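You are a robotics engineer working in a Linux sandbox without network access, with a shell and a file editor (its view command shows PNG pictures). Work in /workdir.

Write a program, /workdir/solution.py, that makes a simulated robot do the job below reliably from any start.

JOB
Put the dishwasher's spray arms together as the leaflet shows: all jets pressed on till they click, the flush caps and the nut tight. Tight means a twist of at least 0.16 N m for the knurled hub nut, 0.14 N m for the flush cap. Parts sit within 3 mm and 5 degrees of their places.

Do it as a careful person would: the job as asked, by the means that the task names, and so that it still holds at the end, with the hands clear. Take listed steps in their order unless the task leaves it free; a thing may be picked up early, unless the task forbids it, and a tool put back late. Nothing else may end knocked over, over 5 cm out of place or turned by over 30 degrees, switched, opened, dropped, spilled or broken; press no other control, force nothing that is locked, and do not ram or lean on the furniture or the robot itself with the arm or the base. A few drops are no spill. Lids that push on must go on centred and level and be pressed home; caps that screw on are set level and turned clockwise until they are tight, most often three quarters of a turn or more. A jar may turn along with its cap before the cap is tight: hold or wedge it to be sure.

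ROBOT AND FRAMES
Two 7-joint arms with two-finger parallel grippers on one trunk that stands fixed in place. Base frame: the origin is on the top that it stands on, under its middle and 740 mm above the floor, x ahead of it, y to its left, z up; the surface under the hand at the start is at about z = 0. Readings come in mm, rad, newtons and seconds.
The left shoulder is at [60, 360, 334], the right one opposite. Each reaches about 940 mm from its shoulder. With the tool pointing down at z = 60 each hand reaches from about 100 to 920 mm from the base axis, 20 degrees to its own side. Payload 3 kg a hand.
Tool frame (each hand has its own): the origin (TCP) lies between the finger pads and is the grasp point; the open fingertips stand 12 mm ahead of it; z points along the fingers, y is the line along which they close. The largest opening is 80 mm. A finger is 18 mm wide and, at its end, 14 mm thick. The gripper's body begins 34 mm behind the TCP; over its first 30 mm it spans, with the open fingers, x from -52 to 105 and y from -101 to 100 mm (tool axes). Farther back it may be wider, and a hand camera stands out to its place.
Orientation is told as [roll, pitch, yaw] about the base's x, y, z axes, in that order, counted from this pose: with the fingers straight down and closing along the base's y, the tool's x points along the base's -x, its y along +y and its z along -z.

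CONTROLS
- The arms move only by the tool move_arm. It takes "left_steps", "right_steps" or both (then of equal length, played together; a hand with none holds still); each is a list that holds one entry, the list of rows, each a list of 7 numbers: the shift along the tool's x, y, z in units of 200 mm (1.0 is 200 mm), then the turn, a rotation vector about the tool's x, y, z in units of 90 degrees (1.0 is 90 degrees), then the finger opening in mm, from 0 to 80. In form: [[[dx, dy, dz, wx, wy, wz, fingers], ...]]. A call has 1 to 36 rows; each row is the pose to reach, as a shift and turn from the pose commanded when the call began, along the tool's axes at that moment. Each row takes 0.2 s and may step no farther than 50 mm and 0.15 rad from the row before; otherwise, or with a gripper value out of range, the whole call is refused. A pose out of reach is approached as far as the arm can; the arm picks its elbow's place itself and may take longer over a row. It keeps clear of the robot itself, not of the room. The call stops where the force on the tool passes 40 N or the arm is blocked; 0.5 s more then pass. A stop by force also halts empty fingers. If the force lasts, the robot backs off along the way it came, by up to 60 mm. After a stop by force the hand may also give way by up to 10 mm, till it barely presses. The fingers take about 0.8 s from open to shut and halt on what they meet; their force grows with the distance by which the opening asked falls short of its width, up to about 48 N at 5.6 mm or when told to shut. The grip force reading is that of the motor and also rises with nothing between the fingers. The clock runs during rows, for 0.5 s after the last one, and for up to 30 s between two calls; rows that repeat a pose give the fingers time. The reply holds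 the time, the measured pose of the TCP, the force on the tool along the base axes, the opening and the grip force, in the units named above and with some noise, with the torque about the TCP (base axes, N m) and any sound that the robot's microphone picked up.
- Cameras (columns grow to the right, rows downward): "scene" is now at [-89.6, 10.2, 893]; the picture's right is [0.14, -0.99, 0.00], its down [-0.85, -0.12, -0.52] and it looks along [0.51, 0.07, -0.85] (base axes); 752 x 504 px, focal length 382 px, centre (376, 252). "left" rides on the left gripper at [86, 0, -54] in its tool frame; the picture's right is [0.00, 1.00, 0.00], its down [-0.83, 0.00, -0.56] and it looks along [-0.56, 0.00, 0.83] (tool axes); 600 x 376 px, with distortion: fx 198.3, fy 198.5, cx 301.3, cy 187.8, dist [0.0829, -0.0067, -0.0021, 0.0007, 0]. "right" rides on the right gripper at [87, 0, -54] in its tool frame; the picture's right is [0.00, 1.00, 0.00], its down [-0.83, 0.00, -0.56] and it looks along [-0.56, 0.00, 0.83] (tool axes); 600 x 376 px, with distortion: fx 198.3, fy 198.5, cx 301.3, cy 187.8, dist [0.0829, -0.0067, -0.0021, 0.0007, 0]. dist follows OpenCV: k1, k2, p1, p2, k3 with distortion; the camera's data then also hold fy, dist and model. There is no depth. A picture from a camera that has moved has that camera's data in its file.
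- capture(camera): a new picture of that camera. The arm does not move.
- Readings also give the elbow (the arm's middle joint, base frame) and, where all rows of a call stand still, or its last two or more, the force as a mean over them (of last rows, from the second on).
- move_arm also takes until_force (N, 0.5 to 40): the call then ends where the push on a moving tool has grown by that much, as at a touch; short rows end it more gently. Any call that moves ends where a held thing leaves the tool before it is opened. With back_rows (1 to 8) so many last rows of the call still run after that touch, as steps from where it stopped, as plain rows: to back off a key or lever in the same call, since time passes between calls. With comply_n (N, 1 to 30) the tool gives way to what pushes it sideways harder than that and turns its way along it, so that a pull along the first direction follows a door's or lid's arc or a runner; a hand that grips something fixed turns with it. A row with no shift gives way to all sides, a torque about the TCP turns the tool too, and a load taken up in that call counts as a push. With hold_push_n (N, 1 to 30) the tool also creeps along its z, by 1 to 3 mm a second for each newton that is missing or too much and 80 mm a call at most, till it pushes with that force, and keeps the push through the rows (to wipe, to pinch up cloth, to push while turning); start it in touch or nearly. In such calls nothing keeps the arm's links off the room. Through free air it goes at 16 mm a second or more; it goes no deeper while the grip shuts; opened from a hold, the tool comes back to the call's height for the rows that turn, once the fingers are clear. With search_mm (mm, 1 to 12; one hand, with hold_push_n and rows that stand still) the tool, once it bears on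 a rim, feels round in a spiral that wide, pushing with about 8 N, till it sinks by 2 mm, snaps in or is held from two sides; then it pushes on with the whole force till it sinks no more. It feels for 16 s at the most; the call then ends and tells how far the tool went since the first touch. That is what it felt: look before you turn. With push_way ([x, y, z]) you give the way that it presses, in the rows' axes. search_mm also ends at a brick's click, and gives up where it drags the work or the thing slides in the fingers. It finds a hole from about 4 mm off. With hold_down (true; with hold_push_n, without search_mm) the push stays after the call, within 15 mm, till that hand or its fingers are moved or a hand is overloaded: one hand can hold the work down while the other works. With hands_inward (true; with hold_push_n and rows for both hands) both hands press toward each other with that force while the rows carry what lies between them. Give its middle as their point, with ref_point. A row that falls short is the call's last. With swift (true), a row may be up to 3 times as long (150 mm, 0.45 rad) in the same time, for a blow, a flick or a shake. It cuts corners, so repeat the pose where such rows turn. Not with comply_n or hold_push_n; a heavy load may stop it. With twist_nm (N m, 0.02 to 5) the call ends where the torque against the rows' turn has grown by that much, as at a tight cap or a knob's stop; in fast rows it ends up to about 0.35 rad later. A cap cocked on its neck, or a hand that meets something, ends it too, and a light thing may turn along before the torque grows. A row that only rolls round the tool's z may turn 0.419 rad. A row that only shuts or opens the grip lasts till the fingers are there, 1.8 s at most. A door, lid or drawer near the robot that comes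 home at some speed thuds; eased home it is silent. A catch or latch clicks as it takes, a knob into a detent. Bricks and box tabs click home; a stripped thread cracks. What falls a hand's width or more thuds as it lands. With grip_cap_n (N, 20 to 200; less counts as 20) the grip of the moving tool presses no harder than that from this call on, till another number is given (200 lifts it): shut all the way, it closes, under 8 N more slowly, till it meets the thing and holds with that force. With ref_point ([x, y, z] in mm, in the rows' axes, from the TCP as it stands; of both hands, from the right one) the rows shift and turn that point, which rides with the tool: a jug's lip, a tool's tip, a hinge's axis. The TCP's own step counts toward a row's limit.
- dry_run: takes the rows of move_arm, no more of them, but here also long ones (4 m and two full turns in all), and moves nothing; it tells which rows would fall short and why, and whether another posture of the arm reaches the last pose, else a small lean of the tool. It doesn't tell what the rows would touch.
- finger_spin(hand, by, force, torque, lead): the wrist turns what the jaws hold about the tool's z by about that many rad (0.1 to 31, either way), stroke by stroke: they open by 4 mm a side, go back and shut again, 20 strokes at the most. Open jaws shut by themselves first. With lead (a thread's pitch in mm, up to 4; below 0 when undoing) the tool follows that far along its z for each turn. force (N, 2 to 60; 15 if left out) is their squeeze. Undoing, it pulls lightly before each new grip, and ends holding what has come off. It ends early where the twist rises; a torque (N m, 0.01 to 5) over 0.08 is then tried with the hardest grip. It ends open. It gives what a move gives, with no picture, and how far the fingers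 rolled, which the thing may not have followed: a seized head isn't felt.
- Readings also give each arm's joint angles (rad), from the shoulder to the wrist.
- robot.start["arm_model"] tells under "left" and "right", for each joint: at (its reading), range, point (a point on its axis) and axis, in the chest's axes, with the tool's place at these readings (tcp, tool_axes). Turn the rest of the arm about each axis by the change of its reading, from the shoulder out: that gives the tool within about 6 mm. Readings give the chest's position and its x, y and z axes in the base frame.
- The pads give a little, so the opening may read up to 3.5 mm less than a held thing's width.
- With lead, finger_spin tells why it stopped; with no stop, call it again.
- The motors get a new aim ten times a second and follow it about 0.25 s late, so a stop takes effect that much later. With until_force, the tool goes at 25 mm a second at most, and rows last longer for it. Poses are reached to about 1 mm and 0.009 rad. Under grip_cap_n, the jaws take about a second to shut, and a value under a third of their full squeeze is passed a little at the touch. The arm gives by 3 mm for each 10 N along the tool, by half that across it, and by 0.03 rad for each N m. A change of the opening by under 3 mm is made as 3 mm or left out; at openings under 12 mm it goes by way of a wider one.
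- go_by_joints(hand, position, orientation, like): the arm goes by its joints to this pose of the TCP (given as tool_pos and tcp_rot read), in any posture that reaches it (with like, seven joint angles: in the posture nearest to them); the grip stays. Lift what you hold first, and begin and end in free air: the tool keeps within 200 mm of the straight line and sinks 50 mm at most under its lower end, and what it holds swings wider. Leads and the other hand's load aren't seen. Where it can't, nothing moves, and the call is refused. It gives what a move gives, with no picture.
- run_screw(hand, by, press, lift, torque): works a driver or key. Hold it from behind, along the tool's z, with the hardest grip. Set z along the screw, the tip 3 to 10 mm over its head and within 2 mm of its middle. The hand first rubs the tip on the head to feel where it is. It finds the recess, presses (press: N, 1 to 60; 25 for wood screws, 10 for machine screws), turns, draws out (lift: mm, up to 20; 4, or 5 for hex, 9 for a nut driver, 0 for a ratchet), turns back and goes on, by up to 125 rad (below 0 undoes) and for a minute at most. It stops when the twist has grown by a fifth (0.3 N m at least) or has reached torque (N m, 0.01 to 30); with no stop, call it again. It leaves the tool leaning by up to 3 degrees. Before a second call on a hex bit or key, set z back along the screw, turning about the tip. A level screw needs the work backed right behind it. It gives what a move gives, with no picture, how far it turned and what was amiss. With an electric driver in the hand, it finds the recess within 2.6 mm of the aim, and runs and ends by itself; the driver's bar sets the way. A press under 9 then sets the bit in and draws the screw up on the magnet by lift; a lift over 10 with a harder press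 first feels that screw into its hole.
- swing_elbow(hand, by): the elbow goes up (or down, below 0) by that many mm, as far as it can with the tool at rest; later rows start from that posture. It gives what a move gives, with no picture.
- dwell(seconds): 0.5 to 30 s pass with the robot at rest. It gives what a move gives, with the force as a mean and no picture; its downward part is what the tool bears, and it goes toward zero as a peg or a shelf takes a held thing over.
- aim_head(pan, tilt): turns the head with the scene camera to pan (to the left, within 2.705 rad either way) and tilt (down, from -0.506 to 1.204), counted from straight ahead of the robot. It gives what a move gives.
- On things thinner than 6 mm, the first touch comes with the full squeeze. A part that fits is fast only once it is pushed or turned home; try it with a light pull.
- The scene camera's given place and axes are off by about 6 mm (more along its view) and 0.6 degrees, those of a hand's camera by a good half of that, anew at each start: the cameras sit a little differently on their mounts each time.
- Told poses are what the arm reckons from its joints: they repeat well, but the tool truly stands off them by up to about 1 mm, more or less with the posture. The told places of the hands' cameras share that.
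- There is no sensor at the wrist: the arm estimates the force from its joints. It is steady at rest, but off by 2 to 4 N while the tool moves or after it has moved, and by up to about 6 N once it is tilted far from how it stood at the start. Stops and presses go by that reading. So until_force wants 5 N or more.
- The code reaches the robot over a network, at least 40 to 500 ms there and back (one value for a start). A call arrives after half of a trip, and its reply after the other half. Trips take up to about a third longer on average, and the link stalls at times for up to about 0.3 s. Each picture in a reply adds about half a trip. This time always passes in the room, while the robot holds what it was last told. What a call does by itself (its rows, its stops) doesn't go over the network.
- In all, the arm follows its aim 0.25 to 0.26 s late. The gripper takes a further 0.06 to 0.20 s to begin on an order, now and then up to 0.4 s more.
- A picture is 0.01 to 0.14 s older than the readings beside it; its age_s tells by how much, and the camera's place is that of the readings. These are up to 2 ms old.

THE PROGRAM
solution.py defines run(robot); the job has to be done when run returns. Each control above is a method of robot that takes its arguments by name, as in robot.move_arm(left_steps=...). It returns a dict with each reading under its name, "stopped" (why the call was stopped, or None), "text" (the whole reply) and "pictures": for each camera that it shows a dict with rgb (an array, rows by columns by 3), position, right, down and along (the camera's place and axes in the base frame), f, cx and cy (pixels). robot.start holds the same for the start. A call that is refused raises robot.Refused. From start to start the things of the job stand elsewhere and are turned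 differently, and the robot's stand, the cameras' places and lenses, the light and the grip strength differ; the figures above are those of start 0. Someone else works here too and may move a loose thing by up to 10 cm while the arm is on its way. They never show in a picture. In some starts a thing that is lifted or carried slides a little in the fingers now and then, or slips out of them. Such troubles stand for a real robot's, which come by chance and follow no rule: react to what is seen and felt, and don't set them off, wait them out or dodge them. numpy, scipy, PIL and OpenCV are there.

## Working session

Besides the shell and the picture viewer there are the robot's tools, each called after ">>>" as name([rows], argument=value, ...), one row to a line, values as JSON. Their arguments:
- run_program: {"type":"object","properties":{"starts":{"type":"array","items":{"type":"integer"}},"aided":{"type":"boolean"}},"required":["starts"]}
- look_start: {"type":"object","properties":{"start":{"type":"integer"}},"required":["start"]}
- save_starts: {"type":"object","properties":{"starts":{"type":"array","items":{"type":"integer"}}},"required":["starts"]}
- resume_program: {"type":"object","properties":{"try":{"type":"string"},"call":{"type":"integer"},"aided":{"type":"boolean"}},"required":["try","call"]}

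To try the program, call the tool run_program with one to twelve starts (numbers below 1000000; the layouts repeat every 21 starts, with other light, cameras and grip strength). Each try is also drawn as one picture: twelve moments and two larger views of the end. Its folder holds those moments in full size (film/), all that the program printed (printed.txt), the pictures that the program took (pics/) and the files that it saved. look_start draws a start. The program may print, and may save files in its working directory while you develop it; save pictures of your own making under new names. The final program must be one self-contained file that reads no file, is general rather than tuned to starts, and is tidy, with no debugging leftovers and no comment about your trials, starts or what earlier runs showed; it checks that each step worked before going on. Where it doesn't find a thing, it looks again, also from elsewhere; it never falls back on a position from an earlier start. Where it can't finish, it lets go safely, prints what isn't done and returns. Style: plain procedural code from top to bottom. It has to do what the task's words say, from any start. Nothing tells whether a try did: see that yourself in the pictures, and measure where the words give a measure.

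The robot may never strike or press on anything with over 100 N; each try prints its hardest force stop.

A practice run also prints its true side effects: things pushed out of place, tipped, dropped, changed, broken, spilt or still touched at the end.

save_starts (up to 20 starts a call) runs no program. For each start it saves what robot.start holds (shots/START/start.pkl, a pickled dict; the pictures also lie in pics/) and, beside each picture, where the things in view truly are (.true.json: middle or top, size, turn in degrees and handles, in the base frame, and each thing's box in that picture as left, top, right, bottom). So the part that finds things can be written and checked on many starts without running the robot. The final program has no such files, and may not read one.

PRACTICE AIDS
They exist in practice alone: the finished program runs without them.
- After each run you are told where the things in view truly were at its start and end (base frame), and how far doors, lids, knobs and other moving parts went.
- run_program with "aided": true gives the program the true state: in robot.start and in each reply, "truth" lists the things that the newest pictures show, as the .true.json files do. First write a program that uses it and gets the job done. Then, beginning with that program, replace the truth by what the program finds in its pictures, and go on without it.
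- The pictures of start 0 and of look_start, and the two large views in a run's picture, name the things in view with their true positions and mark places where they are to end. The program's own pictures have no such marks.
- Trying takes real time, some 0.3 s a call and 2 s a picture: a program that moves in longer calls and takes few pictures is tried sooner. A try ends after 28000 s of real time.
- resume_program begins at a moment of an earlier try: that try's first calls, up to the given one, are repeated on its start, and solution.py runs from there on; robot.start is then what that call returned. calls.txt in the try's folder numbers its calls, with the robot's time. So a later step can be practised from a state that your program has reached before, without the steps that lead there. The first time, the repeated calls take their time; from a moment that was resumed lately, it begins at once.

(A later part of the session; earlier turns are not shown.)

```bash
cd /workdir && cat src/40_steps.py src/90_debug.py; cat build.sh mkres.py ev.sh ld.py cases.py t15.py /tmp/drop.py
```

```text
# ---------------------------------------------------------------- the steps of the leaflet

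def see_jet(pic, kind, s, seat):
    """Notes and tells whether the picture shows a jet standing on the nipple at s."""
    state["on"].discard((kind, s))
    if any(abs(spot[0] - seat[0]) < 3 and abs(spot[1] - seat[1]) < 8 for spot in sight(pic, kind, seat + 0.5 * UP, 6)):
        state["on"].add((kind, s))
    return (kind, s) in state["on"]


def press_jet_home(robot, kind, s, seat, shares):
    """Presses a jet onto its nipple: in the grip if it is held, and else or thereafter with the shut fingertips."""
    top, snapped = seat + size_of(kind)[1] * UP, False
    if state["left"]["load"]:
        slip_on(robot, "left", seat + UP, seat[2] + 7.5, 2.0)
        state["on"].add((kind, s))
        snapped = press(robot, "left", shares)
        let_go(robot, "left")
    if not snapped:
        if abs(feel_top(robot, "left", top, 0)) > 3.5:
            raise Setback("no jet is felt on the nipple")
        snapped = press(robot, "left", shares) or tool("left")[0][2] - TIP < top[2] + 0.4
        lift(robot, "left")
    if not snapped:
        raise Setback("the jet has not clicked")


def fit_blue_jet(robot, s):
    kind = "blue jet"
    pic, bores = locate_arm(robot, "left", s)
    if not see_jet(pic, kind, s, along_arm(state["arm"], s, BAR_TOP)):
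        fetch(robot, "left", kind)
        pic, bores = locate_arm(robot, "left", s)
        check_load(pic, "left")
    seat = at_height(bores[s], BAR_TOP) if state["left"]["load"] and s in bores else along_arm(state["arm"], s, BAR_TOP)
    press_jet_home(robot, kind, s, seat, {"left": 1.0})
    pic, _ = locate_arm(robot, "left", s)
    if not see_jet(pic, kind, s, along_arm(state["arm"], s, BAR_TOP)):
        raise Setback("the jet is not seen on its nipple")


def put_on(robot, hand, kind, s, rest, entry):
    """Puts a part loosely on the neck or the hub at s, where its foot is to rest at that height."""
    height = size_of(kind)[1]
    if (kind, s) not in state["on"] and apart(state["last seen"][kind], along_arm(state["arm"], s)) > 15:
        fetch(robot, hand, kind)
        pic, bores = locate_arm(robot, hand, s)
        check_load(pic, hand)
        seat = at_height(bores.get(s, along_arm(state["arm"], s)), rest + 1.0 * (height < 6))
        slip_on(robot, hand, seat, entry, 2.0, yaw=(state["arm"][2] - np.pi / 2) * (kind == "rinse arm"))
        let_go(robot, hand)
    state["on"].add((kind, s))
    locate_arm(robot, hand, s)
    excess = feel_top(robot, hand, along_arm(state["arm"], s, rest + height), 22)
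    if excess < -2.5:
        state["on"].discard((kind, s))
        state["last seen"][kind] = along_arm(state["arm"], s) - [30, 0, 0]
    if abs(excess) > 1.8:
        raise Setback(f"its top is {excess:.1f} mm off the height it should have")
    lift(robot, hand)


def twist_tight(robot, hand, rest):
    """Turns on in small steps till the twist, over its reading at rest, shows the thread's end. Tells whether it did."""
    most = 0.0
    for _ in range(16):
        most = max(most, twist(robot, hand, 0.07)[hand + "_torque"][2] - rest)
        if most > 0.48:
            break
    return most > 0.35


def tighten(robot, hand, kind, s, seat, lead, turns):
    """Screws a part down to its seat, stroke by stroke, while the other hand holds the wash arm."""
    part, height, stroke = PARTS[kind], size_of(kind)[1], 3.4
    park(robot, hand)
    hold_arm(robot, OTHER[hand])
    state[hand]["width"] = part["width"] + 11
    locate_arm(robot, hand, s)
    place, wound = along_arm(state["arm"], s, seat + 6 + TIP), np.array([2.9 if hand == "right" else 0.5, 0, 0])
    if lower(robot, hand, place, LEVEL) > 2:
        raise Setback("the fingers cannot get down beside it")
    settle(robot, hand, place, LEVEL)
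    turned, resists, tight = 0.0, False, False
    while not tight:
        if turned > 2 * np.pi * (turns + 1.5):
            raise Setback("it turns without getting tight")
        twist(robot, hand, tool(hand)[1][0] - wound[0])
        settle(robot, hand, place, wound)
        rest = state["reply"][hand + "_torque"][2]
        fingers(robot, hand, 0, grip_cap_n=200)
        if abs(opening(hand) - part["width"]) > 2.5:
            raise Setback("the grip missed it")
        if resists:
            tight, resists = twist_tight(robot, hand, rest), False
        else:
            resists = bool(twist(robot, hand, stroke, lead, twist_nm=0.4)["stopped"])
        turned += wound[0] - tool(hand)[1][0]
        fingers(robot, hand, part["width"] + 11)
    twist(robot, hand, tool(hand)[1][0])
    lift(robot, hand)
    excess = feel_top(robot, hand, at_height(place, seat + height), 22)
    if excess > 1.5:
        raise Setback(f"it is stuck {excess:.1f} mm over its seat")
    lift(robot, hand)
    let_go(robot, OTHER[hand])


def look_at_nipple(robot, kind, s):
    """Looks at the rinse arm's nipple at s from over it. Returns the picture and the rinse arm's pose."""
    locate_arm(robot, "left", 0)
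    rinse = state["arm"] - CROSSWISE
    travel(robot, "left", along_arm(rinse, s, TRAVEL + 15))
    pic = look(robot, "left")
    capped = see_jet(pic, kind, s, along_arm(rinse, s, RINSE_TOP))
    nipple = along_arm(rinse, s, RINSE_TOP + (17 if capped else 7.5))
    bores = find_bores(pic, nipple, nipple[2], 8, NOZZLE if capped else BORE)
    if not bores:
        raise Setback("the nipple is not where it should be")
    rinse[2] += (bores[0] - nipple) @ unit(rinse[2] + np.pi / 2) / s
    return pic, rinse


def slanted(place):
    """The right hand's pose at that place when it is rolled out of the left one's way."""
    return place, np.array([0, lean("right", place, SLANT), SLANT])


def fit_rinse_jet(robot, kind, s):
    """The rinse arm rocks on its hub, so the right hand backs its other end while the left one presses."""
    park(robot, "right")
    pic, rinse = look_at_nipple(robot, kind, s)
    if (kind, s) not in state["on"]:
        fetch(robot, "left", kind)
        park(robot, "right")
        pic, rinse = look_at_nipple(robot, kind, s)
        check_load(pic, "left")
    far = -124 * np.sign(s)
    touch = along_arm(rinse, far + 2 * np.sign(far), RINSE_TOP + (17 if ("red jet", far) in state["on"] else 7.5))
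    angles = slanted(touch + 45 * UP)[1]
    backing = touch - attitude(*angles) @ [0, -FINGER, TIP]
    state["right"]["width"] = 0
    travel(robot, "right", backing + [0, -250, 50])
    try:
        go(robot, "right", backing + 25 * UP, angles, [slanted(backing + [0, -170, 50])])
        if lower(robot, "right", backing, angles) > 3:
            raise Setback("the right hand cannot get down on the rinse arm")
        press_jet_home(robot, kind, s, along_arm(rinse, s, RINSE_TOP), {"left": 1.0, "right": abs(s) / 126})
    finally:
        away = backing + [0, -250, 50]
        go(robot, "right", away, upright("right", away), [slanted(at_height(tool("right")[0], backing[2] + 35)), slanted(away + [0, 80, 0])])
    look_at_nipple(robot, kind, s)
    if (kind, s) not in state["on"]:
        raise Setback("the jet is not seen on its nipple")


# ---------------------------------------------------------------- the job

def tidy_up(robot):
    """Sets down what the hands carry, lets go of the wash arm and gets both hands clear."""
    for _ in range(3):
        try:
            for hand in HANDS:
                lift(robot, hand) if state[hand]["load"] else let_go(robot, hand)
            for hand in HANDS:
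                load = state[hand]["load"]
                if load:
                    park(robot, OTHER[hand])
                    set_down(robot, hand, free_spot() if "jet" in load["kind"] else load["home"])
            return
        except (Setback, robot.Refused) as trouble:
            print(f"while clearing the hands: {trouble}")


def attempt(robot, name, step, *details):
    """Does a step, starting it afresh after each setback. Tells whether it got done."""
    for _ in range(8):
        try:
            step(robot, *details)
            return True
        except (Setback, robot.Refused) as trouble:
            print(f"{name}: {trouble}")
            tidy_up(robot)
    return False


def plan():
    """The steps in the leaflet's order, as (name, function, its arguments)."""
    steps = [(f"calibrate the {hand} camera", calibrate, hand) for hand in ("right", "left")]
    steps += [(f"press on the blue jet at {s} mm", fit_blue_jet, s) for s in WASH_NIPPLES]
    for hand, s in zip(("right", "left"), NECKS):
        steps += [(f"put on the {hand} flush cap", put_on, hand, "flush cap", s, 24.0, NECK_TOP),
                  (f"tighten the {hand} flush cap", tighten, hand, "flush cap", s, BAR_TOP, 2.0, 2.0)]
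    steps += [(f"put on the {kind}", put_on, "right", kind, 0, rest, entry) for kind, rest, entry in
              (("hub seal", 28.0, SPINDLE_TOP), ("rinse arm", 32.0, SPINDLE_TOP), ("washer", 48.0, SPINDLE_TOP), ("hub nut", 60.0, STUD_TOP))]
    steps += [("tighten the hub nut", tighten, "right", "hub nut", 0, 52.0, 1.25, 6.4)]
    steps += [(f"press on the {kind} at {s} mm", fit_rinse_jet, kind, s) for kind, s in
              (("white jet", -72), ("white jet", 72), ("red jet", 124), ("red jet", -124))]
    return steps


def begin(robot):
    arm = spot_wash_arm(camera(robot.start["pictures"]["scene"]))
    state.update({"reply": robot.start, "arm": arm, "on": set(),
                  "last seen": {kind: (400, arm[1] + 340 * SIDE[part["side"]]) for kind, part in PARTS.items()}})
    for hand in HANDS:
        state[hand] = {"width": 80, "mount": np.zeros(6), "rise": 0.0, "load": None, "holds arm": False}


def run(robot):
    begin(robot)
    steps = plan()
    while steps and attempt(robot, *steps[0]):
        steps.pop(0)
    attempt(robot, "clear the hands", lambda robot: [park(robot, hand) for hand in HANDS])
    print("Not done: " + "; ".join(step[0] for step in steps) if steps else "The spray arms are assembled.")


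# ---- DEBUG (not part of the final program)
import pickle as _pickle, time as _time, traceback as _tb, copy as _copy
np.set_printoptions(suppress=True, precision=2, linewidth=220)
LOG = []; DBG = {'calls': 0, 'truth': None}
NAMES={"blue jet":"blue wash jet","red jet":"red rinse jet","white jet":"white rinse jet","flush cap":"flush cap","hub seal":"hub seal","washer":"bearing washer","hub nut":"knurled hub nut","rinse arm":"rinse arm"}
def _t(): return f"[{state['reply']['t']:7.1f} #{DBG['calls']}]"
def _short(v):
    if isinstance(v, dict): return '{..}' if 'rgb' in v or len(v) > 4 else str({k: _short(x) for k, x in v.items()})
    if isinstance(v, np.ndarray): return str(v.round(2))
    if isinstance(v, (list, tuple)): return '(' + ','.join(_short(x) for x in v) + ')'
    if isinstance(v, float): return f'{v:.2f}'
    return '' if hasattr(v, 'move_arm') else str(v)
def _trace(name, post=None):
    f = globals()[name]
    def g(*a, **k):
        r = f(*a, **k)
        print(_t(), name, ' '.join(_short(x) for x in a)[:110], '->', _short(r)[:150], post(*a) if post else '')
        return r
    globals()[name] = g
def _hand(*a):
    h = [x for x in a if isinstance(x, str) and x in HANDS][0]; r = state['reply']
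    return f"p={tool(h)[0].round(1)} F={r[h+'_wrist_force']} Tz={r[h+'_torque'][2]} w={opening(h)} gf={r[h+'_gripper_force']}"
for _n in ('lower', 'fingers', 'feel_top', 'press', 'twist_tight'): _trace(_n, _hand)
for _n in ('check_load', 'solve_mount', 'grasp'): _trace(_n)
_lc = look_closer
def look_closer(robot, hand, kind, sightings, foot):
    r = _lc(robot, hand, kind, sightings, foot); f, m = triangulate(kind, sightings); print(_t(), 'closer', kind, r, 'tri', f, round(m, 2)); return r
_trace('locate_arm', lambda *a: f"arm={state['arm'][:2].round(1)} {np.degrees(state['arm'][2]):.1f}")
class _Spy:
    def __init__(s, robot): s._r = robot; s.start = robot.start; s.Refused = robot.Refused
    def move_arm(s, **k):
        r = s._r.move_arm(**k); DBG['calls'] += 1
        extra = {a: r.get(a) for a in ('stopped', 'heard') if r.get(a)}
        if 'search_mm' in k: extra['text'] = [l for l in r['text'].split('\n') if 'first touch' in l]
        if 'out of reach' in r['text']: extra['reach'] = [l for l in r['text'].split('\n') if 'out of reach' in l][0][30:] + str([r[h + '_joint angles'] for h in HANDS])
        if extra and not ('until_force' in k and 'as much as was asked' in str(r.get('stopped')) and not r.get('heard')):
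            h = [h for h in HANDS if h + '_steps' in k][0]
            print(f"[{r['t']:7.1f} #{DBG['calls']}] EVENT", str(extra)[:420], r[h + '_tool_pos'], r[h + '_wrist_force'], r[h + '_gripper_width'])
        return r
    def swing_elbow(s, **k):
        j = state['reply'][k['hand'] + '_joint angles']; r = s._r.swing_elbow(**k); DBG['calls'] += 1
        print(f"[{r['t']:7.1f} #{DBG['calls']}] SWING", k['hand'], j, '->', r[k['hand'] + '_joint angles'], r[k['hand'] + '_tool_pos']); return r
    def go_by_joints(s, **k):
        j = state['reply'][k['hand'] + '_joint angles']
        try: r = s._r.go_by_joints(**k)
        except s.Refused as e: print(_t(), 'JOINTS refused', j, e); raise
        DBG['calls'] += 1
        print(f"[{r['t']:7.1f} #{DBG['calls']}] JOINTS", k['hand'], j, '->', r[k['hand'] + '_joint angles'], r[k['hand'] + '_tool_pos'], r.get('stopped')); return r
    def capture(s, camera):
        r = s._r.capture(camera=camera); DBG['calls'] += 1; DBG['truth'] = r.get('truth')
        if camera in HANDS:
            p, a = tool(camera); st = state[camera]
            LOG.append(dict(hand=camera, place=p, angles=a, width=opening(camera), mount=st['mount'].copy(), dz=st['rise'], call=DBG['calls'], tag=DBG.get('step'), truth=r.get('truth'), load=st['load'], arm=state['arm'].copy(), on=set(state['on'])))
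            if st['load'] and r.get('truth'):
                c = [t for t in r['truth'] if t['name'] == NAMES[st['load']['kind']]]
                c = min(c, key=lambda t: np.linalg.norm(np.array(t['centre']) - p), default=None)
                if c: print(_t(), 'HELD', c['name'], 'true-assumed', (np.r_[c['centre'][:2], c['foot_top_z'][0]] - p - st['load']['offset']).round(1), 'tilt', c['tilt'])
        return r
    def __getattr__(s, n): return getattr(s._r, n)
_attempt = attempt
def attempt(robot, name, step, *details):
    DBG['step'] = name
    print(_t(), '=====', name, f'(cpu {_time.process_time():.0f})')
    SAVED[name] = (DBG['calls'], _copy.deepcopy({k: v for k, v in state.items() if k != 'reply'}))
    _pickle.dump(LOG, open('log.pkl', 'wb')); _pickle.dump(SAVED, open('saved.pkl', 'wb'))
    return _attempt(robot, name, step, *details)
SAVED = {}
_run = run
def run(robot):
    try: _run(_Spy(robot))
    except Exception: _tb.print_exc(); print(_tb.format_exc())
    _pickle.dump(LOG, open('log.pkl', 'wb'))
#!/bin/bash
cd /workdir; cat src/10_base.py src/15_parts.py src/20_motion.py src/30_handling.py src/40_steps.py > core.py
if [ "$1" = final ]; then cp core.py solution.py; else cat core.py src/90_debug.py $1 > solution.py; fi
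python3 -m pyflakes solution.py 2>/dev/null; python3 -c "import ast;ast.parse(open('/workdir/solution.py').read())"; wc -l solution.py
"""usage: mkres.py RUN 'step name' [extra.py]  -> builds solution.py that restores the state saved at that step"""
import sys,pickle,base64,subprocess
run,name=sys.argv[1:3]
S=pickle.load(open(f'runs/{run}/saved.pkl','rb'))
name=[k for k in S if name in k][0]
call,st=S[name]
txt=f'''
import base64 as _b
_ST=_pickle.loads(_b.b64decode({base64.b64encode(pickle.dumps(st))!r}))
_begin=begin
def begin(robot):
    state.update(_ST); state['reply']=robot.start; DBG['calls']={call}
    if 'after_restore' in globals(): after_restore(robot)
_plan=plan
def plan():
    p=_plan(); k=[s[0] for s in p].index({name!r}); return p[k:][:globals().get('NSTEPS',99)]
'''
if len(sys.argv)>3: txt+=open(sys.argv[3]).read()
open('/tmp/res.py','w').write(txt)
subprocess.run(['./build.sh','/tmp/res.py'])
print(run,name,'call',call)
#!/bin/bash
# setbacks per run
for d in "$@"; do echo "=== $d"; grep -v '^\[' $d/printed.txt | cut -c1-190 | sed -E 's/\[[-0-9. ]+\]/[..]/' | uniq -c; done
import pickle,glob,lib0,time,sys,json
def loadrun(d,mounts=True):
    log=pickle.load(open(d+'/log.pkl','rb'))
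    files=sorted(f for f in glob.glob(d+'/pics/*.png') if 'scene' not in f and '/000_' not in f)
    files.sort(key=lambda f:int(f.split('/')[-1].split('_')[0]))
    for e,f in zip(log,files): e['file']=f
    return [e for e in log if 'file' in e]
def mk(e,mount=None):
    pic=remounted(camera(lib0.load(e['file'])),e['mount'] if mount is None else mount)
    pic['at'][2]-=e.get('dz',0)
    hide_gripper(pic,e['place'],attitude(*e['angles']),e['width']); return pic
np.set_printoptions(suppress=True,precision=2,linewidth=200)
def load_cases(pattern='runs/022_*'):
    out=[]
    for d in sorted(glob.glob(pattern)):
        L=loadrun(d); cur=None
        for e in L:
            if isinstance(e['tag'],tuple):
                if cur is None or cur['truth0'] is not e['tag'][2] and cur['truth0']!=e['tag'][2]:
                    cur=dict(run=d,kind=e['tag'][1],truth0=e['tag'][2],views=[]); out.append(cur)
                cur['views'].append(e)
    out=[c for c in out if len(c['views'])==4]
    for c in out:
        t=[t for t in (c['views'][2]['truth'] or []) if t['name']==c['truth0']['name']]
        c['truth']=min(t,key=lambda t:apart(t['centre'],c['truth0']['centre']),default=c['truth0'])
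    return out
exec(open('core.py').read()); exec(open('ld.py').read()); exec(open('cases.py').read())
C=load_cases(); print(len(C)); rows=[]
for i,c in enumerate(C):
    if c['kind'] in sys.argv[1].split(',') and c['truth']['tilt']>5:
        row=[]
        for e in c['views']:
            pic=mk(e); u,v=project(pic,np.array(c['truth']['centre'])).round().astype(int)
            im=cv2.copyMakeBorder(pic['rgb'],40,40,40,40,0)[v+8:v+72,u+8:u+72]
            im=cv2.resize(im,(160,160),interpolation=cv2.INTER_CUBIC); im=(255*np.clip(im/np.percentile(im,99.5),0,1)).astype('u1')[...,::-1].copy()
            row.append(im)
        cv2.putText(row[0],f"{i} {c['truth']['tilt']}",(2,14),0,.5,(0,0,255),1)
        rows.append(np.hstack(row))
if len(rows)%2: rows.append(rows[0]*0)
cv2.imwrite('v/a.png',np.vstack([np.hstack(rows[k:k+2]) for k in range(0,len(rows),2)]))
def run(robot):
    robot = _Spy(robot); begin(robot)
    rng = np.random.default_rng(int(abs(robot.start['left_tool_pos'][0]) * 10))
    for h in ('right', 'left'): attempt(robot, 'cal', calibrate, h)
    CASES = []
    kinds = ['blue jet'] * 4 + ['white jet'] * 2 + ['red jet'] * 2 + ['flush cap'] * 2 + ['hub nut', 'washer', 'hub seal', 'rinse arm']
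    for kind in kinds:
        DBG['step'] = 'fetch'
        try:
            state['last seen'][kind] = (400, state['arm'][1] + 340 * SIDE[PARTS[kind]['side']])
            hand, sightings = search(robot, PARTS[kind]['side'], kind)
            pick(robot, hand, kind, sightings)
            known = [t['centre'] for e in LOG if e['truth'] for t in e['truth'] if t['name'] == NAMES[kind]]
            target = np.array([rng.uniform(370, 540), state['arm'][1] + SIDE[hand] * rng.uniform(0, 380), TRAVEL])
            travel(robot, hand, target)
            tilt = np.array([rng.uniform(-1, 1), rng.uniform(0, 0.6), rng.uniform(-0.3, 0.3)]) * (kind != 'rinse arm')
            go(robot, hand, target, tilt)
            state[hand]['load'] = None
            state[hand]['width'] = 2 * size_of(kind)[0] + 12
            glide(robot, hand, [(target + [0, -60 * SIDE[hand] * (rng.random() < 0.5), 0], tilt)], 30)
            travel(robot, hand, at_height(target, HIGH))
            DBG['step'] = 'high'
            look(robot, hand)
            new = [t for t in DBG['truth'] if t['name'] == NAMES[kind] and all(np.linalg.norm(np.subtract(t['centre'], c)) > 3 for c in known)]
            print('DROP', kind, target.round(), tilt.round(2), new)
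            if not new or kind == 'rinse arm' or not reaches(hand, new[0]['centre']) or new[0]['centre'][2] < 0 or new[0]['centre'][0] > 600: continue
            c = np.array(new[0]['centre']) + np.r_[rng.uniform(-3, 3, 2), 0]
            DBG['step'] = ('case', kind, new[0])
            travel(robot, hand, at_height(c + [-30, 50, 0], 130)); look(robot, hand)
            for yaw in (-1.3, 0, 1.3):
                travel(robot, hand, at_height(c, 100), yaw); look(robot, hand)
        except (Setback, robot.Refused) as e:
            print('TROUBLE', kind, e); tidy_up(robot)
        _pickle.dump(LOG, open('log.pkl', 'wb'))
```

```bash
cd /workdir && cp /tmp/drop.py drop_exp.py && ./build.sh
```

```text
1098 solution.py
```

>>> run_program(starts=[46,47,48,49,51,52,53,55,56,59,60,61], aided=true)

```text
start 46: the program ran to its end; ended at 1328 s after 857 calls; force stops 1, the hardest at 40 N; side effects: none; picture: runs/023_start46/film.png
truly, at the start (base frame, mm): wash arm middle [420.0, 18.0, 34.0], turned -95.0 degrees; hub seal middle [328.0, -360.0, 14.0], turned -90.0 degrees; rinse arm middle [440.0, -283.0, 15.0], turned -90.0 degrees; bearing washer middle [382.0, -360.0, 14.0], turned -90.0 degrees; knurled hub nut middle [440.0, -360.0, 11.0], turned -90.0 degrees; blue wash jet middle [325.0, 410.0, 13.0], turned -90.0 degrees; blue wash jet middle [565.0, 217.0, 9.0], turned 13.0 degrees; blue wash jet middle [383.0, 410.0, 13.0], turned -90.0 degrees; blue wash jet middle [440.0, 317.0, 13.0], turned -81.0 degrees; blue wash jet middle [440.0, 410.0, 13.0], turned -90.0 degrees; blue wash jet middle [516.0, 241.0, 9.0], turned -167.0 degrees; flush cap middle [500.0, -360.0, 11.0], turned -90.0 degrees; flush cap middle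 [558.0, -360.0, 11.0], turned -90.0 degrees; red rinse jet middle [498.0, 410.0, 13.0], turned -90.0 degrees; white rinse jet middle [490.0, 313.0, 13.0], turned 22.0 degrees; white rinse jet middle [555.0, 410.0, 13.0], turned -90.0 degrees
truly, at the end (base frame, mm): wash arm middle [420.0, 14.0, 34.0], turned -95.0 degrees; hub seal middle [420.0, 14.0, 30.0], turned -88.0 degrees; rinse arm middle [419.0, 14.0, 43.0], turned -94.0 degrees; bearing washer middle [419.0, 14.0, 50.0], turned -104.0 degrees; knurled hub nut middle [420.0, 14.0, 59.0], turned -89.0 degrees; blue wash jet middle [425.0, 84.0, 29.0], turned -89.0 degrees; blue wash jet middle [432.0, 168.0, 29.0], turned 14.0 degrees; blue wash jet middle [414.0, -55.0, 29.0], turned -93.0 degrees; blue wash jet middle [407.0, -139.0, 29.0], turned -81.0 degrees; blue wash jet middle [410.0, -97.0, 29.0], turned -89.0 degrees; blue wash jet middle [429.0, 126.0, 29.0], turned -167.0 degrees; flush cap middle [403.0, -193.0, 27.0], turned -70.0 degrees; flush cap middle [436.0, 222.0, 27.0], turned -89.0 degrees; red rinse jet middle [295.0, 24.0, 56.0], turned -90.0 degrees; white rinse jet middle [347.0, 20.0, 56.0], turned 23.0 degrees; white rinse jet middle [491.0, 9.0, 56.0], turned -90.0 degrees
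truly, parts that move: burger press plunger slides from 0 (shut) to 85 (open) mm: -0 at the start, -0 to -0 on the way, -0 at the end
543.8, 3.9, 64.8] [-8.8, 2.6, 17.2] 17.4
[ 1248.1 #803] press  left {'left': '1.00', 'right': '0.98'} -> True p=[543.9   4.5  65.4] F=[-1.2, 0.0, 0.0] Tz=0.09 w=17.4 gf=38.0
[ 1249.3 #804] fingers  left 25.40 -> None p=[543.8   4.9  66.1] F=[-0.8, 0.4, 0.7] Tz=0.05 w=25.4 gf=0.1
[ 1255.1 #808] locate_arm  left 0 -> ({..},{..}) arm=[419.8  14. ] 85.5
[ 1257.4 #810] ===== press on the red jet at -124 mm (cpu 25)
[ 1259.3 #811] SWING right [-0.22, -0.36, 0.857, 2.962, 0.623, 0.714, 0.044] -> [-0.096, -0.325, 0.709, 2.972, 0.539, 0.684, 0.101] [293.6, -219.2, 122.2]
[ 1263.2 #814] locate_arm  left 0 -> ({..},{..}) arm=[420.1  14.1] 85.5
[ 1273.2 #822] closer red jet [499.01 413.54   4.  ] tri [498.34 413.33   4.72] 0.22
[ 1277.0 #823] lower  left [499.01 413.54  41.4 ] [0. 0. 0.] -> 0.20 p=[499.2 413.3  41.6] F=[-1.3, -0.3, 2.4] Tz=0.18 w=25.4 gf=0.0
[ 1277.0 #824] closer red jet [499.01 413.54   4.  ] tri [498.39 413.44   4.66] 0.29
[ 1279.8 #825] lower  left [499.01 413.54  20.9 ] [0. 0. 0.] -> -0.30 p=[498.8 412.7  20.6] F=[-0.5, -0.4, 0.8] Tz=0.19 w=25.4 gf=0.0
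[ 1281.0 #826] fingers  left 0 -> None p=[498.7 412.6  20.6] F=[-0.5, -0.4, 0.8] Tz=0.19 w=17.3 gf=37.3
[ 1281.0 #826] grasp  left red jet [499.01 413.54   4.  ] [499.01 413.54  20.9 ] [0. 0. 0.] -> True 
[ 1285.9 #829] HELD red rinse jet true-assumed [-0.9  0.2 -0.4] tilt 0
[ 1285.9 #829] locate_arm  left 0 -> ({..},{..}) arm=[419.8  14. ] 85.5
[ 1288.2 #831] HELD red rinse jet true-assumed [-0.4  0.2  0.3] tilt 0
[ 1288.2 #831] check_load {..} left -> [ 0.66 -0.66] 
[ 1295.4 #834] lower  right [545.48  11.81  82.26] [0.   0.   0.45] -> 0.84 p=[545.8  11.5  83.1] F=[1.9, -3.7, -0.9] Tz=0.35 w=0.0 gf=26.1
[ 1298.4 #835] lower  left [295.88  23.71  74.6 ] [0. 0. 0.] -> 0.50 p=[295.3  23.1  75.1] F=[-2.0, -1.3, 1.5] Tz=0.06 w=17.3 gf=38.4
[ 1302.6 #840] HELD red rinse jet true-assumed [-1.3  1.3  0.3] tilt 0
[ 1304.9 #841] lower  left [295.88  23.71  65.6 ] [0. 0. 0.] -> -0.50 p=[296.4  24.3  65.1] F=[-0.6, 1.0, 1.9] Tz=0.13 w=17.3 gf=38.5
[ 1311.2 #847] EVENT {'heard': 'snap'} [296.8, 22.5, 63.1] [-4.7, 2.5, 28.0] 17.3
[ 1312.4 #848] press  left {'left': '1.00', 'right': '0.98'} -> True p=[295.8  23.9  65.3] F=[0.4, 0.2, -0.2] Tz=-0.08 w=17.3 gf=37.9
[ 1313.6 #849] fingers  left 25.30 -> None p=[295.8  23.9  65.3] F=[0.0, 0.5, 0.7] Tz=-0.02 w=25.4 gf=0.0
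[ 1319.6 #853] locate_arm  left 0 -> ({..},{..}) arm=[419.9  14.3] 85.5
[ 1321.9 #855] ===== clear the hands (cpu 26)
The spray arms are assembled.

start 47: the program ran to its end; ended at 1241 s after 914 calls; force stops 1, the hardest at 40 N; side effects: none; picture: runs/023_start47/film.png
truly, at the start (base frame, mm): wash arm middle [436.0, 43.0, 34.0], turned -91.0 degrees; hub seal middle [356.0, -371.0, 14.0], turned -86.0 degrees; rinse arm middle [463.0, -286.0, 15.0], turned -86.0 degrees; bearing washer middle [410.0, -367.0, 14.0], turned -86.0 degrees; knurled hub nut middle [468.0, -363.0, 11.0], turned -86.0 degrees; blue wash jet middle [328.0, 416.0, 13.0], turned -90.0 degrees; blue wash jet middle [326.0, 333.0, 13.0], turned 78.0 degrees; blue wash jet middle [385.0, 416.0, 13.0], turned -90.0 degrees; blue wash jet middle [422.0, 350.0, 13.0], turned -66.0 degrees; blue wash jet middle [443.0, 417.0, 13.0], turned -90.0 degrees; blue wash jet middle [550.0, 202.0, 9.0], turned 48.0 degrees; flush cap middle [528.0, -359.0, 11.0], turned -86.0 degrees; flush cap middle [586.0, -355.0, 11.0], turned -86.0 degrees; red rinse jet middle [500.0, 417.0, 13.0], turned -90.0 degrees; white rinse jet middle [566.0, 325.0, 13.0], turned -30.0 degrees; white rinse jet middle [558.0, 417.0, 13.0], turned -90.0 degrees
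truly, at the end (base frame, mm): wash arm middle [434.0, 46.0, 34.0], turned -94.0 degrees; hub seal middle [435.0, 46.0, 30.0], turned -86.0 degrees; rinse arm middle [435.0, 46.0, 43.0], turned -94.0 degrees; bearing washer middle [434.0, 46.0, 50.0], turned -85.0 degrees; knurled hub nut middle [434.0, 46.0, 59.0], turned -87.0 degrees; blue wash jet middle [427.0, -66.0, 29.0], turned -91.0 degrees; blue wash jet middle [430.0, -24.0, 29.0], turned 82.0 degrees; blue wash jet middle [425.0, -108.0, 29.0], turned -92.0 degrees; blue wash jet middle [439.0, 116.0, 29.0], turned -66.0 degrees; blue wash jet middle [444.0, 200.0, 29.0], turned -91.0 degrees; blue wash jet middle [441.0, 158.0, 29.0], turned 47.0 degrees; flush cap middle [421.0, -162.0, 27.0], turned -85.0 degrees; flush cap middle [447.0, 254.0, 27.0], turned -83.0 degrees; red rinse jet middle [558.0, 38.0, 56.0], turned -77.0 degrees; white rinse jet middle [506.0, 41.0, 56.0], turned -30.0 degrees; white rinse jet middle [363.0, 50.0, 56.0], turned -89.0 degrees
6] [-11.9, 4.6, 28.7] 17.3
[ 1168.3 #861] press  left {'left': '1.00', 'right': '0.98'} -> True p=[559.9  37.9  64.6] F=[0.1, -1.7, -0.8] Tz=0.08 w=17.3 gf=41.1
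[ 1169.4 #862] fingers  left 25.30 -> None p=[559.8  37.6  66.2] F=[0.1, -0.8, -0.4] Tz=0.08 w=25.2 gf=0.1
[ 1174.7 #866] locate_arm  left 0 -> ({..},{..}) arm=[435.8  46. ] 86.5
[ 1176.7 #868] ===== press on the red jet at -124 mm (cpu 27)
[ 1180.5 #871] locate_arm  left 0 -> ({..},{..}) arm=[436.   45.8] 86.4
[ 1183.9 #874] SWING left [0.016, -0.017, 0.876, 2.74, 0.037, 0.412, 0.857] -> [0.016, -0.016, 0.874, 2.737, 0.035, 0.419, 0.855] [311.8, 53.5, 125.2]
[ 1191.4 #882] closer red jet [526.9  261.85   0.  ] tri [526.53 261.73   0.72] 0.27
[ 1195.0 #883] lower  left [526.9  261.85  37.4 ] [0. 0. 0.] -> 0.30 p=[527.5 261.8  37.7] F=[0.5, -0.9, 0.1] Tz=-0.14 w=25.2 gf=0.1
[ 1197.7 #887] closer red jet [526.9  261.85   0.  ] tri [526.59 261.68   0.56] 0.28
[ 1200.3 #888] lower  left [526.9  261.85  16.9 ] [0. 0. 0.] -> -0.60 p=[526.2 261.7  16.3] F=[0.5, -1.9, -1.0] Tz=-0.05 w=25.2 gf=0.1
[ 1201.4 #889] fingers  left 0 -> None p=[526.3 261.7  16.3] F=[0.4, -2.2, -0.6] Tz=-0.08 w=17.3 gf=41.3
[ 1201.4 #889] grasp  left red jet [526.9  261.85   0.  ] [526.9  261.85  16.9 ] [0. 0. 0.] -> True 
[ 1205.4 #892] HELD red rinse jet true-assumed [120.6  -8.8 -45.3] tilt 0
[ 1205.4 #892] locate_arm  left 0 -> ({..},{..}) arm=[436.   45.8] 86.4
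[ 1208.2 #894] HELD red rinse jet true-assumed [246.7 -13.7 -59.7] tilt 0
[ 1208.2 #894] check_load {..} left -> [ 1.27 -0.26] 
[ 1216.4 #897] lower  right [561.75  44.87  82.26] [0.   0.   0.45] -> -0.76 p=[562.2  44.4  81.5] F=[0.0, 1.9, 1.4] Tz=0.14 w=0.0 gf=27.7
[ 1219.5 #898] lower  left [311.67  54.01  74.3 ] [0. 0. 0.] -> -0.30 p=[311.7  54.   74. ] F=[0.0, -0.6, -0.5] Tz=-0.06 w=17.3 gf=40.3
[ 1219.5 #899] HELD red rinse jet true-assumed [246.7 -15.8  -9.7] tilt 0
[ 1221.5 #900] lower  left [311.67  54.01  65.3 ] [0. 0. 0.] -> 0.70 p=[311.8  54.2  66. ] F=[0.6, 0.6, -0.9] Tz=-0.02 w=17.3 gf=41.0
[ 1225.1 #904] EVENT {'heard': 'snap'} [311.7, 52.4, 63.3] [-5.0, 0.7, 18.9] 17.3
[ 1226.1 #905] press  left {'left': '1.00', 'right': '0.98'} -> True p=[311.5  53.8  65.2] F=[0.3, -0.6, -1.2] Tz=-0.04 w=17.3 gf=41.2
[ 1227.7 #906] fingers  left 25.30 -> None p=[311.5  53.8  66.3] F=[-0.3, -0.4, -0.5] Tz=-0.03 w=25.4 gf=0.1
[ 1233.3 #910] locate_arm  left 0 -> ({..},{..}) arm=[436.   45.8] 86.5
[ 1235.2 #912] ===== clear the hands (cpu 28)
The spray arms are assembled.

start 48: the program ran to its end; ended at 1281 s after 886 calls; force stops 2, the hardest at 40 N; side effects: none; picture: runs/023_start48/film.png
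truly, at the start (base frame, mm): wash arm middle [447.0, 107.0, 34.0], turned -86.0 degrees; hub seal middle [328.0, -260.0, 14.0], turned -90.0 degrees; rinse arm middle [440.0, -183.0, 15.0], turned -90.0 degrees; bearing washer middle [382.0, -260.0, 14.0], turned -90.0 degrees; knurled hub nut middle [440.0, -260.0, 11.0], turned -90.0 degrees; blue wash jet middle [334.0, 534.0, 13.0], turned -85.0 degrees; blue wash jet middle [324.0, 378.0, 9.0], turned -85.0 degrees; blue wash jet middle [392.0, 538.0, 13.0], turned -85.0 degrees; blue wash jet middle [540.0, 255.0, 9.0], turned 21.0 degrees; blue wash jet middle [449.0, 543.0, 13.0], turned -85.0 degrees; blue wash jet middle [597.0, 451.0, 13.0], turned 84.0 degrees; flush cap middle [500.0, -260.0, 11.0], turned -90.0 degrees; flush cap middle [558.0, -260.0, 11.0], turned -90.0 degrees; red rinse jet middle [506.0, 547.0, 13.0], turned -85.0 degrees; white rinse jet middle [401.0, 440.0, 13.0], turned -172.0 degrees; white rinse jet middle [564.0, 552.0, 13.0], turned -85.0 degrees
truly, at the end (base frame, mm): wash arm middle [445.0, 109.0, 34.0], turned -85.0 degrees; hub seal middle [445.0, 109.0, 30.0], turned -88.0 degrees; rinse arm middle [445.0, 109.0, 43.0], turned -85.0 degrees; bearing washer middle [445.0, 109.0, 50.0], turned -89.0 degrees; knurled hub nut middle [445.0, 109.0, 59.0], turned -89.0 degrees; blue wash jet middle [455.0, -3.0, 29.0], turned -83.0 degrees; blue wash jet middle [439.0, 179.0, 29.0], turned -82.0 degrees; blue wash jet middle [458.0, -44.0, 29.0], turned -83.0 degrees; blue wash jet middle [432.0, 263.0, 29.0], turned 23.0 degrees; blue wash jet middle [451.0, 39.0, 29.0], turned -83.0 degrees; blue wash jet middle [436.0, 221.0, 29.0], turned 85.0 degrees;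 flush cap middle [463.0, -98.0, 27.0], turned -90.0 degrees; flush cap middle [428.0, 316.0, 27.0], turned -90.0 degrees; red rinse jet middle [568.0, 120.0, 56.0], turned -84.0 degrees; white rinse jet middle [373.0, 102.0, 56.0], turned -171.0 degrees; white rinse jet middle [516.0, 116.0, 56.0], turned -85.0 degrees
truly, parts that move: salad spinner lid turns from 0 (shut) to 105 (open) degrees: -0 at the start, -0 to -0 on the way, -0 at the end
4 ] [0. 0. 0.] -> 0.50 p=[523.6 366.9  37.9] F=[1.9, 0.5, 2.2] Tz=-0.05 w=25.2 gf=0.1
press on the red jet at -124 mm: the red jet is no longer where it was seen
[ 1209.5 #839] locate_arm  left 0 -> ({..},{..}) arm=[444.7 109. ] 94.9
[ 1217.8 #847] closer red jet [461.08 398.83   0.  ] tri [460.74 398.94   0.6 ] 0.15
[ 1221.5 #848] lower  left [461.08 398.83  37.4 ] [0. 0. 0.] -> 0.20 p=[461.3 398.5  37.6] F=[0.5, 0.1, 2.0] Tz=0.05 w=25.2 gf=0.0
[ 1222.4 #850] closer red jet [461.08 398.83   0.  ] tri [460.72 399.03   0.84] 0.26
[ 1226.0 #852] lower  left [461.08 398.83  16.9 ] [0. 0. 0.] -> 7.40 p=[461.4 399.   24.3] F=[1.1, 0.4, 0.5] Tz=0.07 w=25.2 gf=0.0
[ 1226.9 #853] grasp  left red jet [461.08 398.83   0.  ] [461.08 398.83  16.9 ] [0. 0. 0.] -> False 
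[ 1234.6 #857] lower  left [461.08 394.33  16.9 ] [-1.57  0.    0.  ] -> -0.40 p=[461.1 394.   16.5] F=[1.2, 0.5, 0.8] Tz=0.28 w=25.2 gf=0.1
[ 1235.7 #858] fingers  left 0 -> None p=[461.1 394.1  16.6] F=[1.3, 0.4, 0.9] Tz=0.28 w=17.3 gf=50.2
[ 1235.7 #858] grasp  left red jet [461.08 398.83   0.  ] [461.08 394.33  16.9 ] [-1.57  0.    0.  ] -> True 
[ 1241.5 #861] HELD red rinse jet true-assumed [127.4  12.4 -44.5] tilt 0
[ 1241.5 #861] locate_arm  left 0 -> ({..},{..}) arm=[444.7 108.9] 94.9
[ 1243.5 #863] HELD red rinse jet true-assumed [252.4  22.7 -60.6] tilt 0
[ 1243.5 #863] check_load {..} left -> [-1.25  0.13] 
[ 1251.4 #866] lower  right [570.14 127.96  82.26] [0.   0.   0.45] -> 0.24 p=[569.6 127.5  82.5] F=[-1.0, 0.8, 2.0] Tz=0.01 w=0.0 gf=35.4
[ 1254.5 #867] lower  left [325.98  97.12  74.6 ] [0. 0. 0.] -> -0.60 p=[325.7  97.3  74. ] F=[0.3, 0.8, 0.8] Tz=0.08 w=17.3 gf=49.5
[ 1254.5 #868] HELD red rinse jet true-assumed [-1.  -0.4 -0.4] tilt 0
[ 1256.6 #869] lower  left [325.98  97.12  65.6 ] [0. 0. 0.] -> -0.20 p=[326.5  97.9  65.4] F=[1.7, 0.6, 1.2] Tz=0.18 w=17.3 gf=49.8
[ 1261.2 #874] EVENT {'heard': 'snap'} [327.1, 96.7, 63.1] [-0.3, 5.1, 23.2] 17.3
[ 1262.1 #875] press  left {'left': '1.00', 'right': '0.98'} -> True p=[326.3  97.6  64.8] F=[3.2, 0.1, -0.1] Tz=0.19 w=17.3 gf=49.7
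[ 1263.7 #876] fingers  left 25.30 -> None p=[326.4  97.6  64.9] F=[1.7, 0.1, 1.0] Tz=0.19 w=25.2 gf=0.1
[ 1269.8 #880] locate_arm  left 0 -> ({..},{..}) arm=[444.6 108.8] 94.9
[ 1271.8 #882] ===== clear the hands (cpu 28)
[ 1278.5 #885] JOINTS left [0.368, -0.6, -0.819, 2.812, -0.581, 0.852, 0.054] -> [-0.407, -0.438, 0.035, 2.841, 0.016, 0.731, -0.386] [384.7, 488.6, 219.7] None
The spray arms are assembled.

start 49: the program ran to its end; ended at 1028 s after 758 calls; force stops 0; side effects: none; picture: runs/023_start49/film.png
truly, at the start (base frame, mm): wash arm middle [476.0, 122.0, 34.0], turned 89.0 degrees; hub seal middle [328.0, -260.0, 14.0], turned -90.0 degrees; rinse arm middle [440.0, -183.0, 15.0], turned -90.0 degrees; bearing washer middle [382.0, -260.0, 14.0], turned -90.0 degrees; knurled hub nut middle [440.0, -260.0, 11.0], turned -90.0 degrees; blue wash jet middle [325.0, 510.0, 13.0], turned -90.0 degrees; blue wash jet middle [324.0, 365.0, 9.0], turned 174.0 degrees; blue wash jet middle [383.0, 510.0, 13.0], turned -90.0 degrees; blue wash jet middle [397.0, 449.0, 13.0], turned -83.0 degrees; blue wash jet middle [440.0, 510.0, 13.0], turned -90.0 degrees; blue wash jet middle [564.0, 288.0, 9.0], turned 78.0 degrees; flush cap middle [500.0, -260.0, 11.0], turned -90.0 degrees; flush cap middle [558.0, -260.0, 11.0], turned -90.0 degrees; red rinse jet middle [498.0, 510.0, 13.0], turned -90.0 degrees; white rinse jet middle [529.0, 451.0, 13.0], turned -31.0 degrees; white rinse jet middle [555.0, 510.0, 13.0], turned -90.0 degrees
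truly, at the end (base frame, mm): wash arm middle [472.0, 122.0, 34.0], turned 89.0 degrees; hub seal middle [473.0, 122.0, 30.0], turned -91.0 degrees; rinse arm middle [472.0, 122.0, 43.0], turned -91.0 degrees; bearing washer middle [472.0, 122.0, 50.0], turned -91.0 degrees; knurled hub nut middle [472.0, 122.0, 59.0], turned -90.0 degrees; blue wash jet middle [470.0, 52.0, 29.0], turned -89.0 degrees; blue wash jet middle [475.0, 234.0, 29.0], turned -101.0 degrees; blue wash jet middle [469.0, 10.0, 29.0], turned -90.0 degrees; blue wash jet middle [468.0, -32.0, 29.0], turned -83.0 degrees; blue wash jet middle [474.0, 192.0, 29.0], turned -89.0 degrees; blue wash jet middle [476.0, 276.0, 29.0], turned 78.0 degrees; flush cap middle [467.0, -86.0, 27.0], turned -91.0 degrees; flush cap middle [477.0, 330.0, 27.0], turned -90.0 degrees; white rinse jet middle [400.0, 123.0, 56.0], turned -31.0 degrees; red rinse jet middle [578.0, 453.0, 13.0], turned -162.0 degrees; grey arm tray middle [440.0, -225.0, 6.0], turned -90.0 degrees
truly, parts that move: salad spinner lid turns from 0 (shut) to 105 (open) degrees: -0 at the start, -0 to -0 on the way, -0 at the end
ands: the right hand did not get to [599. 126. 110.]: out of reach
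[ 1015.4 #750] EVENT {'reach': 'ached as far as the arm can: row 1 (row 1: the arm would meet the other arm; short by 15.0 mm and 0.0 rad)[[0.187, 0.087, 0.401, 2.681, -0.079, 0.379, 0.66], [0.63, 0.785, 0.091, 1.653, 0.627, 0.497, 0.157]]'} [599.0, 126.4, 80.7] [-2.1, -0.7, -1.7] 0.0
while clearing the hands: the right hand did not get to [599. 126. 110.]: out of reach
[ 1016.3 #751] EVENT {'reach': 'ached as far as the arm can: row 1 (row 1: the arm would meet the other arm; short by 15.0 mm and 0.0 rad)[[0.187, 0.087, 0.401, 2.681, -0.079, 0.379, 0.66], [0.63, 0.785, 0.091, 1.653, 0.627, 0.497, 0.157]]'} [599.0, 126.4, 80.7] [-2.1, -0.7, -1.8] 0.0
while clearing the hands: the right hand did not get to [599. 126. 110.]: out of reach
[ 1017.1 #752] EVENT {'reach': 'ached as far as the arm can: row 1 (row 1: the arm would meet the other arm; short by 15.0 mm and 0.0 rad)[[0.187, 0.087, 0.401, 2.681, -0.079, 0.379, 0.66], [0.63, 0.785, 0.091, 1.653, 0.627, 0.497, 0.157]]'} [599.0, 126.4, 80.7] [-2.2, -0.7, -1.7] 0.0
press on the white jet at -72 mm: the right hand did not get to [599. 126. 110.]: out of reach
[ 1018.0 #753] EVENT {'reach': 'ached as far as the arm can: row 1 (row 1: the arm would meet the other arm; short by 15.0 mm and 0.0 rad)[[0.187, 0.087, 0.401, 2.681, -0.079, 0.379, 0.66], [0.63, 0.785, 0.091, 1.653, 0.627, 0.497, 0.157]]'} [599.0, 126.4, 80.7] [-2.1, -0.7, -1.6] 0.0
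while clearing the hands: the right hand did not get to [599. 126. 110.]: out of reach
[ 1018.8 #754] EVENT {'reach': 'ached as far as the arm can: row 1 (row 1: the arm would meet the other arm; short by 15.0 mm and 0.0 rad)[[0.187, 0.087, 0.401, 2.681, -0.079, 0.379, 0.66], [0.63, 0.785, 0.091, 1.653, 0.627, 0.497, 0.157]]'} [599.0, 126.4, 80.7] [-2.2, -0.7, -1.8] 0.0
while clearing the hands: the right hand did not get to [599. 126. 110.]: out of reach
[ 1019.7 #755] EVENT {'reach': 'ached as far as the arm can: row 1 (row 1: the arm would meet the other arm; short by 15.0 mm and 0.0 rad)[[0.187, 0.087, 0.401, 2.681, -0.079, 0.379, 0.66], [0.63, 0.785, 0.091, 1.653, 0.627, 0.497, 0.157]]'} [599.0, 126.4, 80.7] [-2.2, -0.6, -1.6] 0.0
while clearing the hands: the right hand did not get to [599. 126. 110.]: out of reach
[ 1019.7 #755] ===== clear the hands (cpu 22)
Not done: press on the white jet at -72 mm; press on the white jet at 72 mm; press on the red jet at 124 mm; press on the red jet at -124 mm

start 51: the program ran to its end; ended at 1101 s after 876 calls; force stops 0; side effects: none; picture: runs/023_start51/film.png
truly, at the start (base frame, mm): wash arm middle [454.0, 109.0, 34.0], turned -87.0 degrees; hub seal middle [344.0, -264.0, 14.0], turned -88.0 degrees; rinse arm middle [454.0, -184.0, 15.0], turned -88.0 degrees; bearing washer middle [398.0, -263.0, 14.0], turned -88.0 degrees; knurled hub nut middle [456.0, -261.0, 11.0], turned -88.0 degrees; blue wash jet middle [325.0, 510.0, 13.0], turned -90.0 degrees; blue wash jet middle [336.0, 419.0, 13.0], turned -5.0 degrees; blue wash jet middle [382.0, 510.0, 13.0], turned -90.0 degrees; blue wash jet middle [537.0, 454.0, 13.0], turned -31.0 degrees; blue wash jet middle [440.0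, 510.0, 13.0], turned -90.0 degrees; blue wash jet middle [418.0, 439.0, 13.0], turned 73.0 degrees; flush cap middle [516.0, -259.0, 11.0], turned -88.0 degrees; flush cap middle [574.0, -258.0, 11.0], turned -88.0 degrees; red rinse jet middle [497.0, 510.0, 13.0], turned -90.0 degrees; white rinse jet middle [395.0, 403.0, 13.0], turned 15.0 degrees; white rinse jet middle [555.0, 510.0, 13.0], turned -90.0 degrees
truly, at the end (base frame, mm): wash arm middle [455.0, 105.0, 34.0], turned -88.0 degrees; hub seal middle [456.0, 105.0, 30.0], turned -87.0 degrees; rinse arm middle [455.0, 105.0, 43.0], turned -87.0 degrees; bearing washer middle [455.0, 105.0, 50.0], turned -89.0 degrees; knurled hub nut middle [455.0, 105.0, 59.0], turned -87.0 degrees; blue wash jet middle [451.0, 216.0, 29.0], turned -96.0 degrees; blue wash jet middle [453.0, 174.0, 29.0], turned -7.0 degrees; blue wash jet middle [458.0, 35.0, 29.0], turned -90.0 degrees; blue wash jet middle [449.0, 258.0, 29.0], turned -32.0 degrees; blue wash jet middle [460.0, -7.0, 29.0], turned -90.0 degrees; blue wash jet middle [461.0, -49.0, 29.0], turned 75.0 degrees; flush cap middle [463.0, -103.0, 27.0], turned -79.0 degrees; flush cap middle [447.0, 312.0, 27.0], turned -77.0 degrees; red rinse jet middle [578.0, 111.0, 56.0], turned -90.0 degrees; white rinse jet middle [383.0, 101.0, 56.0], turned 15.0 degrees; white rinse jet middle [526.0, 108.0, 56.0], turned -89.0 degrees
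4.7] [-7.9, 1.0, 23.8] 17.5
[ 1023.4 #811] press  left {'left': '1.00', 'right': '0.98'} -> True p=[579.3 110.6  65.7] F=[-1.0, -0.3, -1.8] Tz=0.19 w=17.5 gf=41.0
[ 1024.8 #812] fingers  left 25.50 -> None p=[579.3 110.6  66.5] F=[-0.9, 0.5, -1.3] Tz=0.17 w=25.5 gf=0.0
[ 1029.7 #816] locate_arm  left 0 -> ({..},{..}) arm=[456.  104.4] 92.3
[ 1032.0 #818] ===== press on the red jet at -124 mm (cpu 24)
[ 1035.3 #821] locate_arm  left 0 -> ({..},{..}) arm=[455.4 104.2] 92.3
[ 1053.5 #839] closer red jet [588.54 270.97   0.  ] tri [588.69 271.    -0.69] 0.26
[ 1056.8 #840] lower  left [588.54 270.97  37.4 ] [0. 0. 0.] -> -0.10 p=[589.4 270.1  37.3] F=[0.3, -1.0, 0.5] Tz=0.25 w=25.5 gf=0.1
[ 1059.0 #844] closer red jet [588.54 270.97   0.  ] tri [586.96 270.95   2.08] 0.65
[ 1061.0 #845] lower  left [588.54 270.97  16.9 ] [0. 0. 0.] -> -0.40 p=[588.3 271.5  16.5] F=[0.7, -0.3, 0.3] Tz=0.2 w=25.5 gf=0.0
[ 1062.2 #846] fingers  left 0 -> None p=[588.3 271.5  16.6] F=[0.8, -0.5, 0.5] Tz=0.21 w=17.1 gf=41.4
[ 1062.2 #846] grasp  left red jet [588.54 270.97   0.  ] [588.54 270.97  16.9 ] [0. 0. 0.] -> True 
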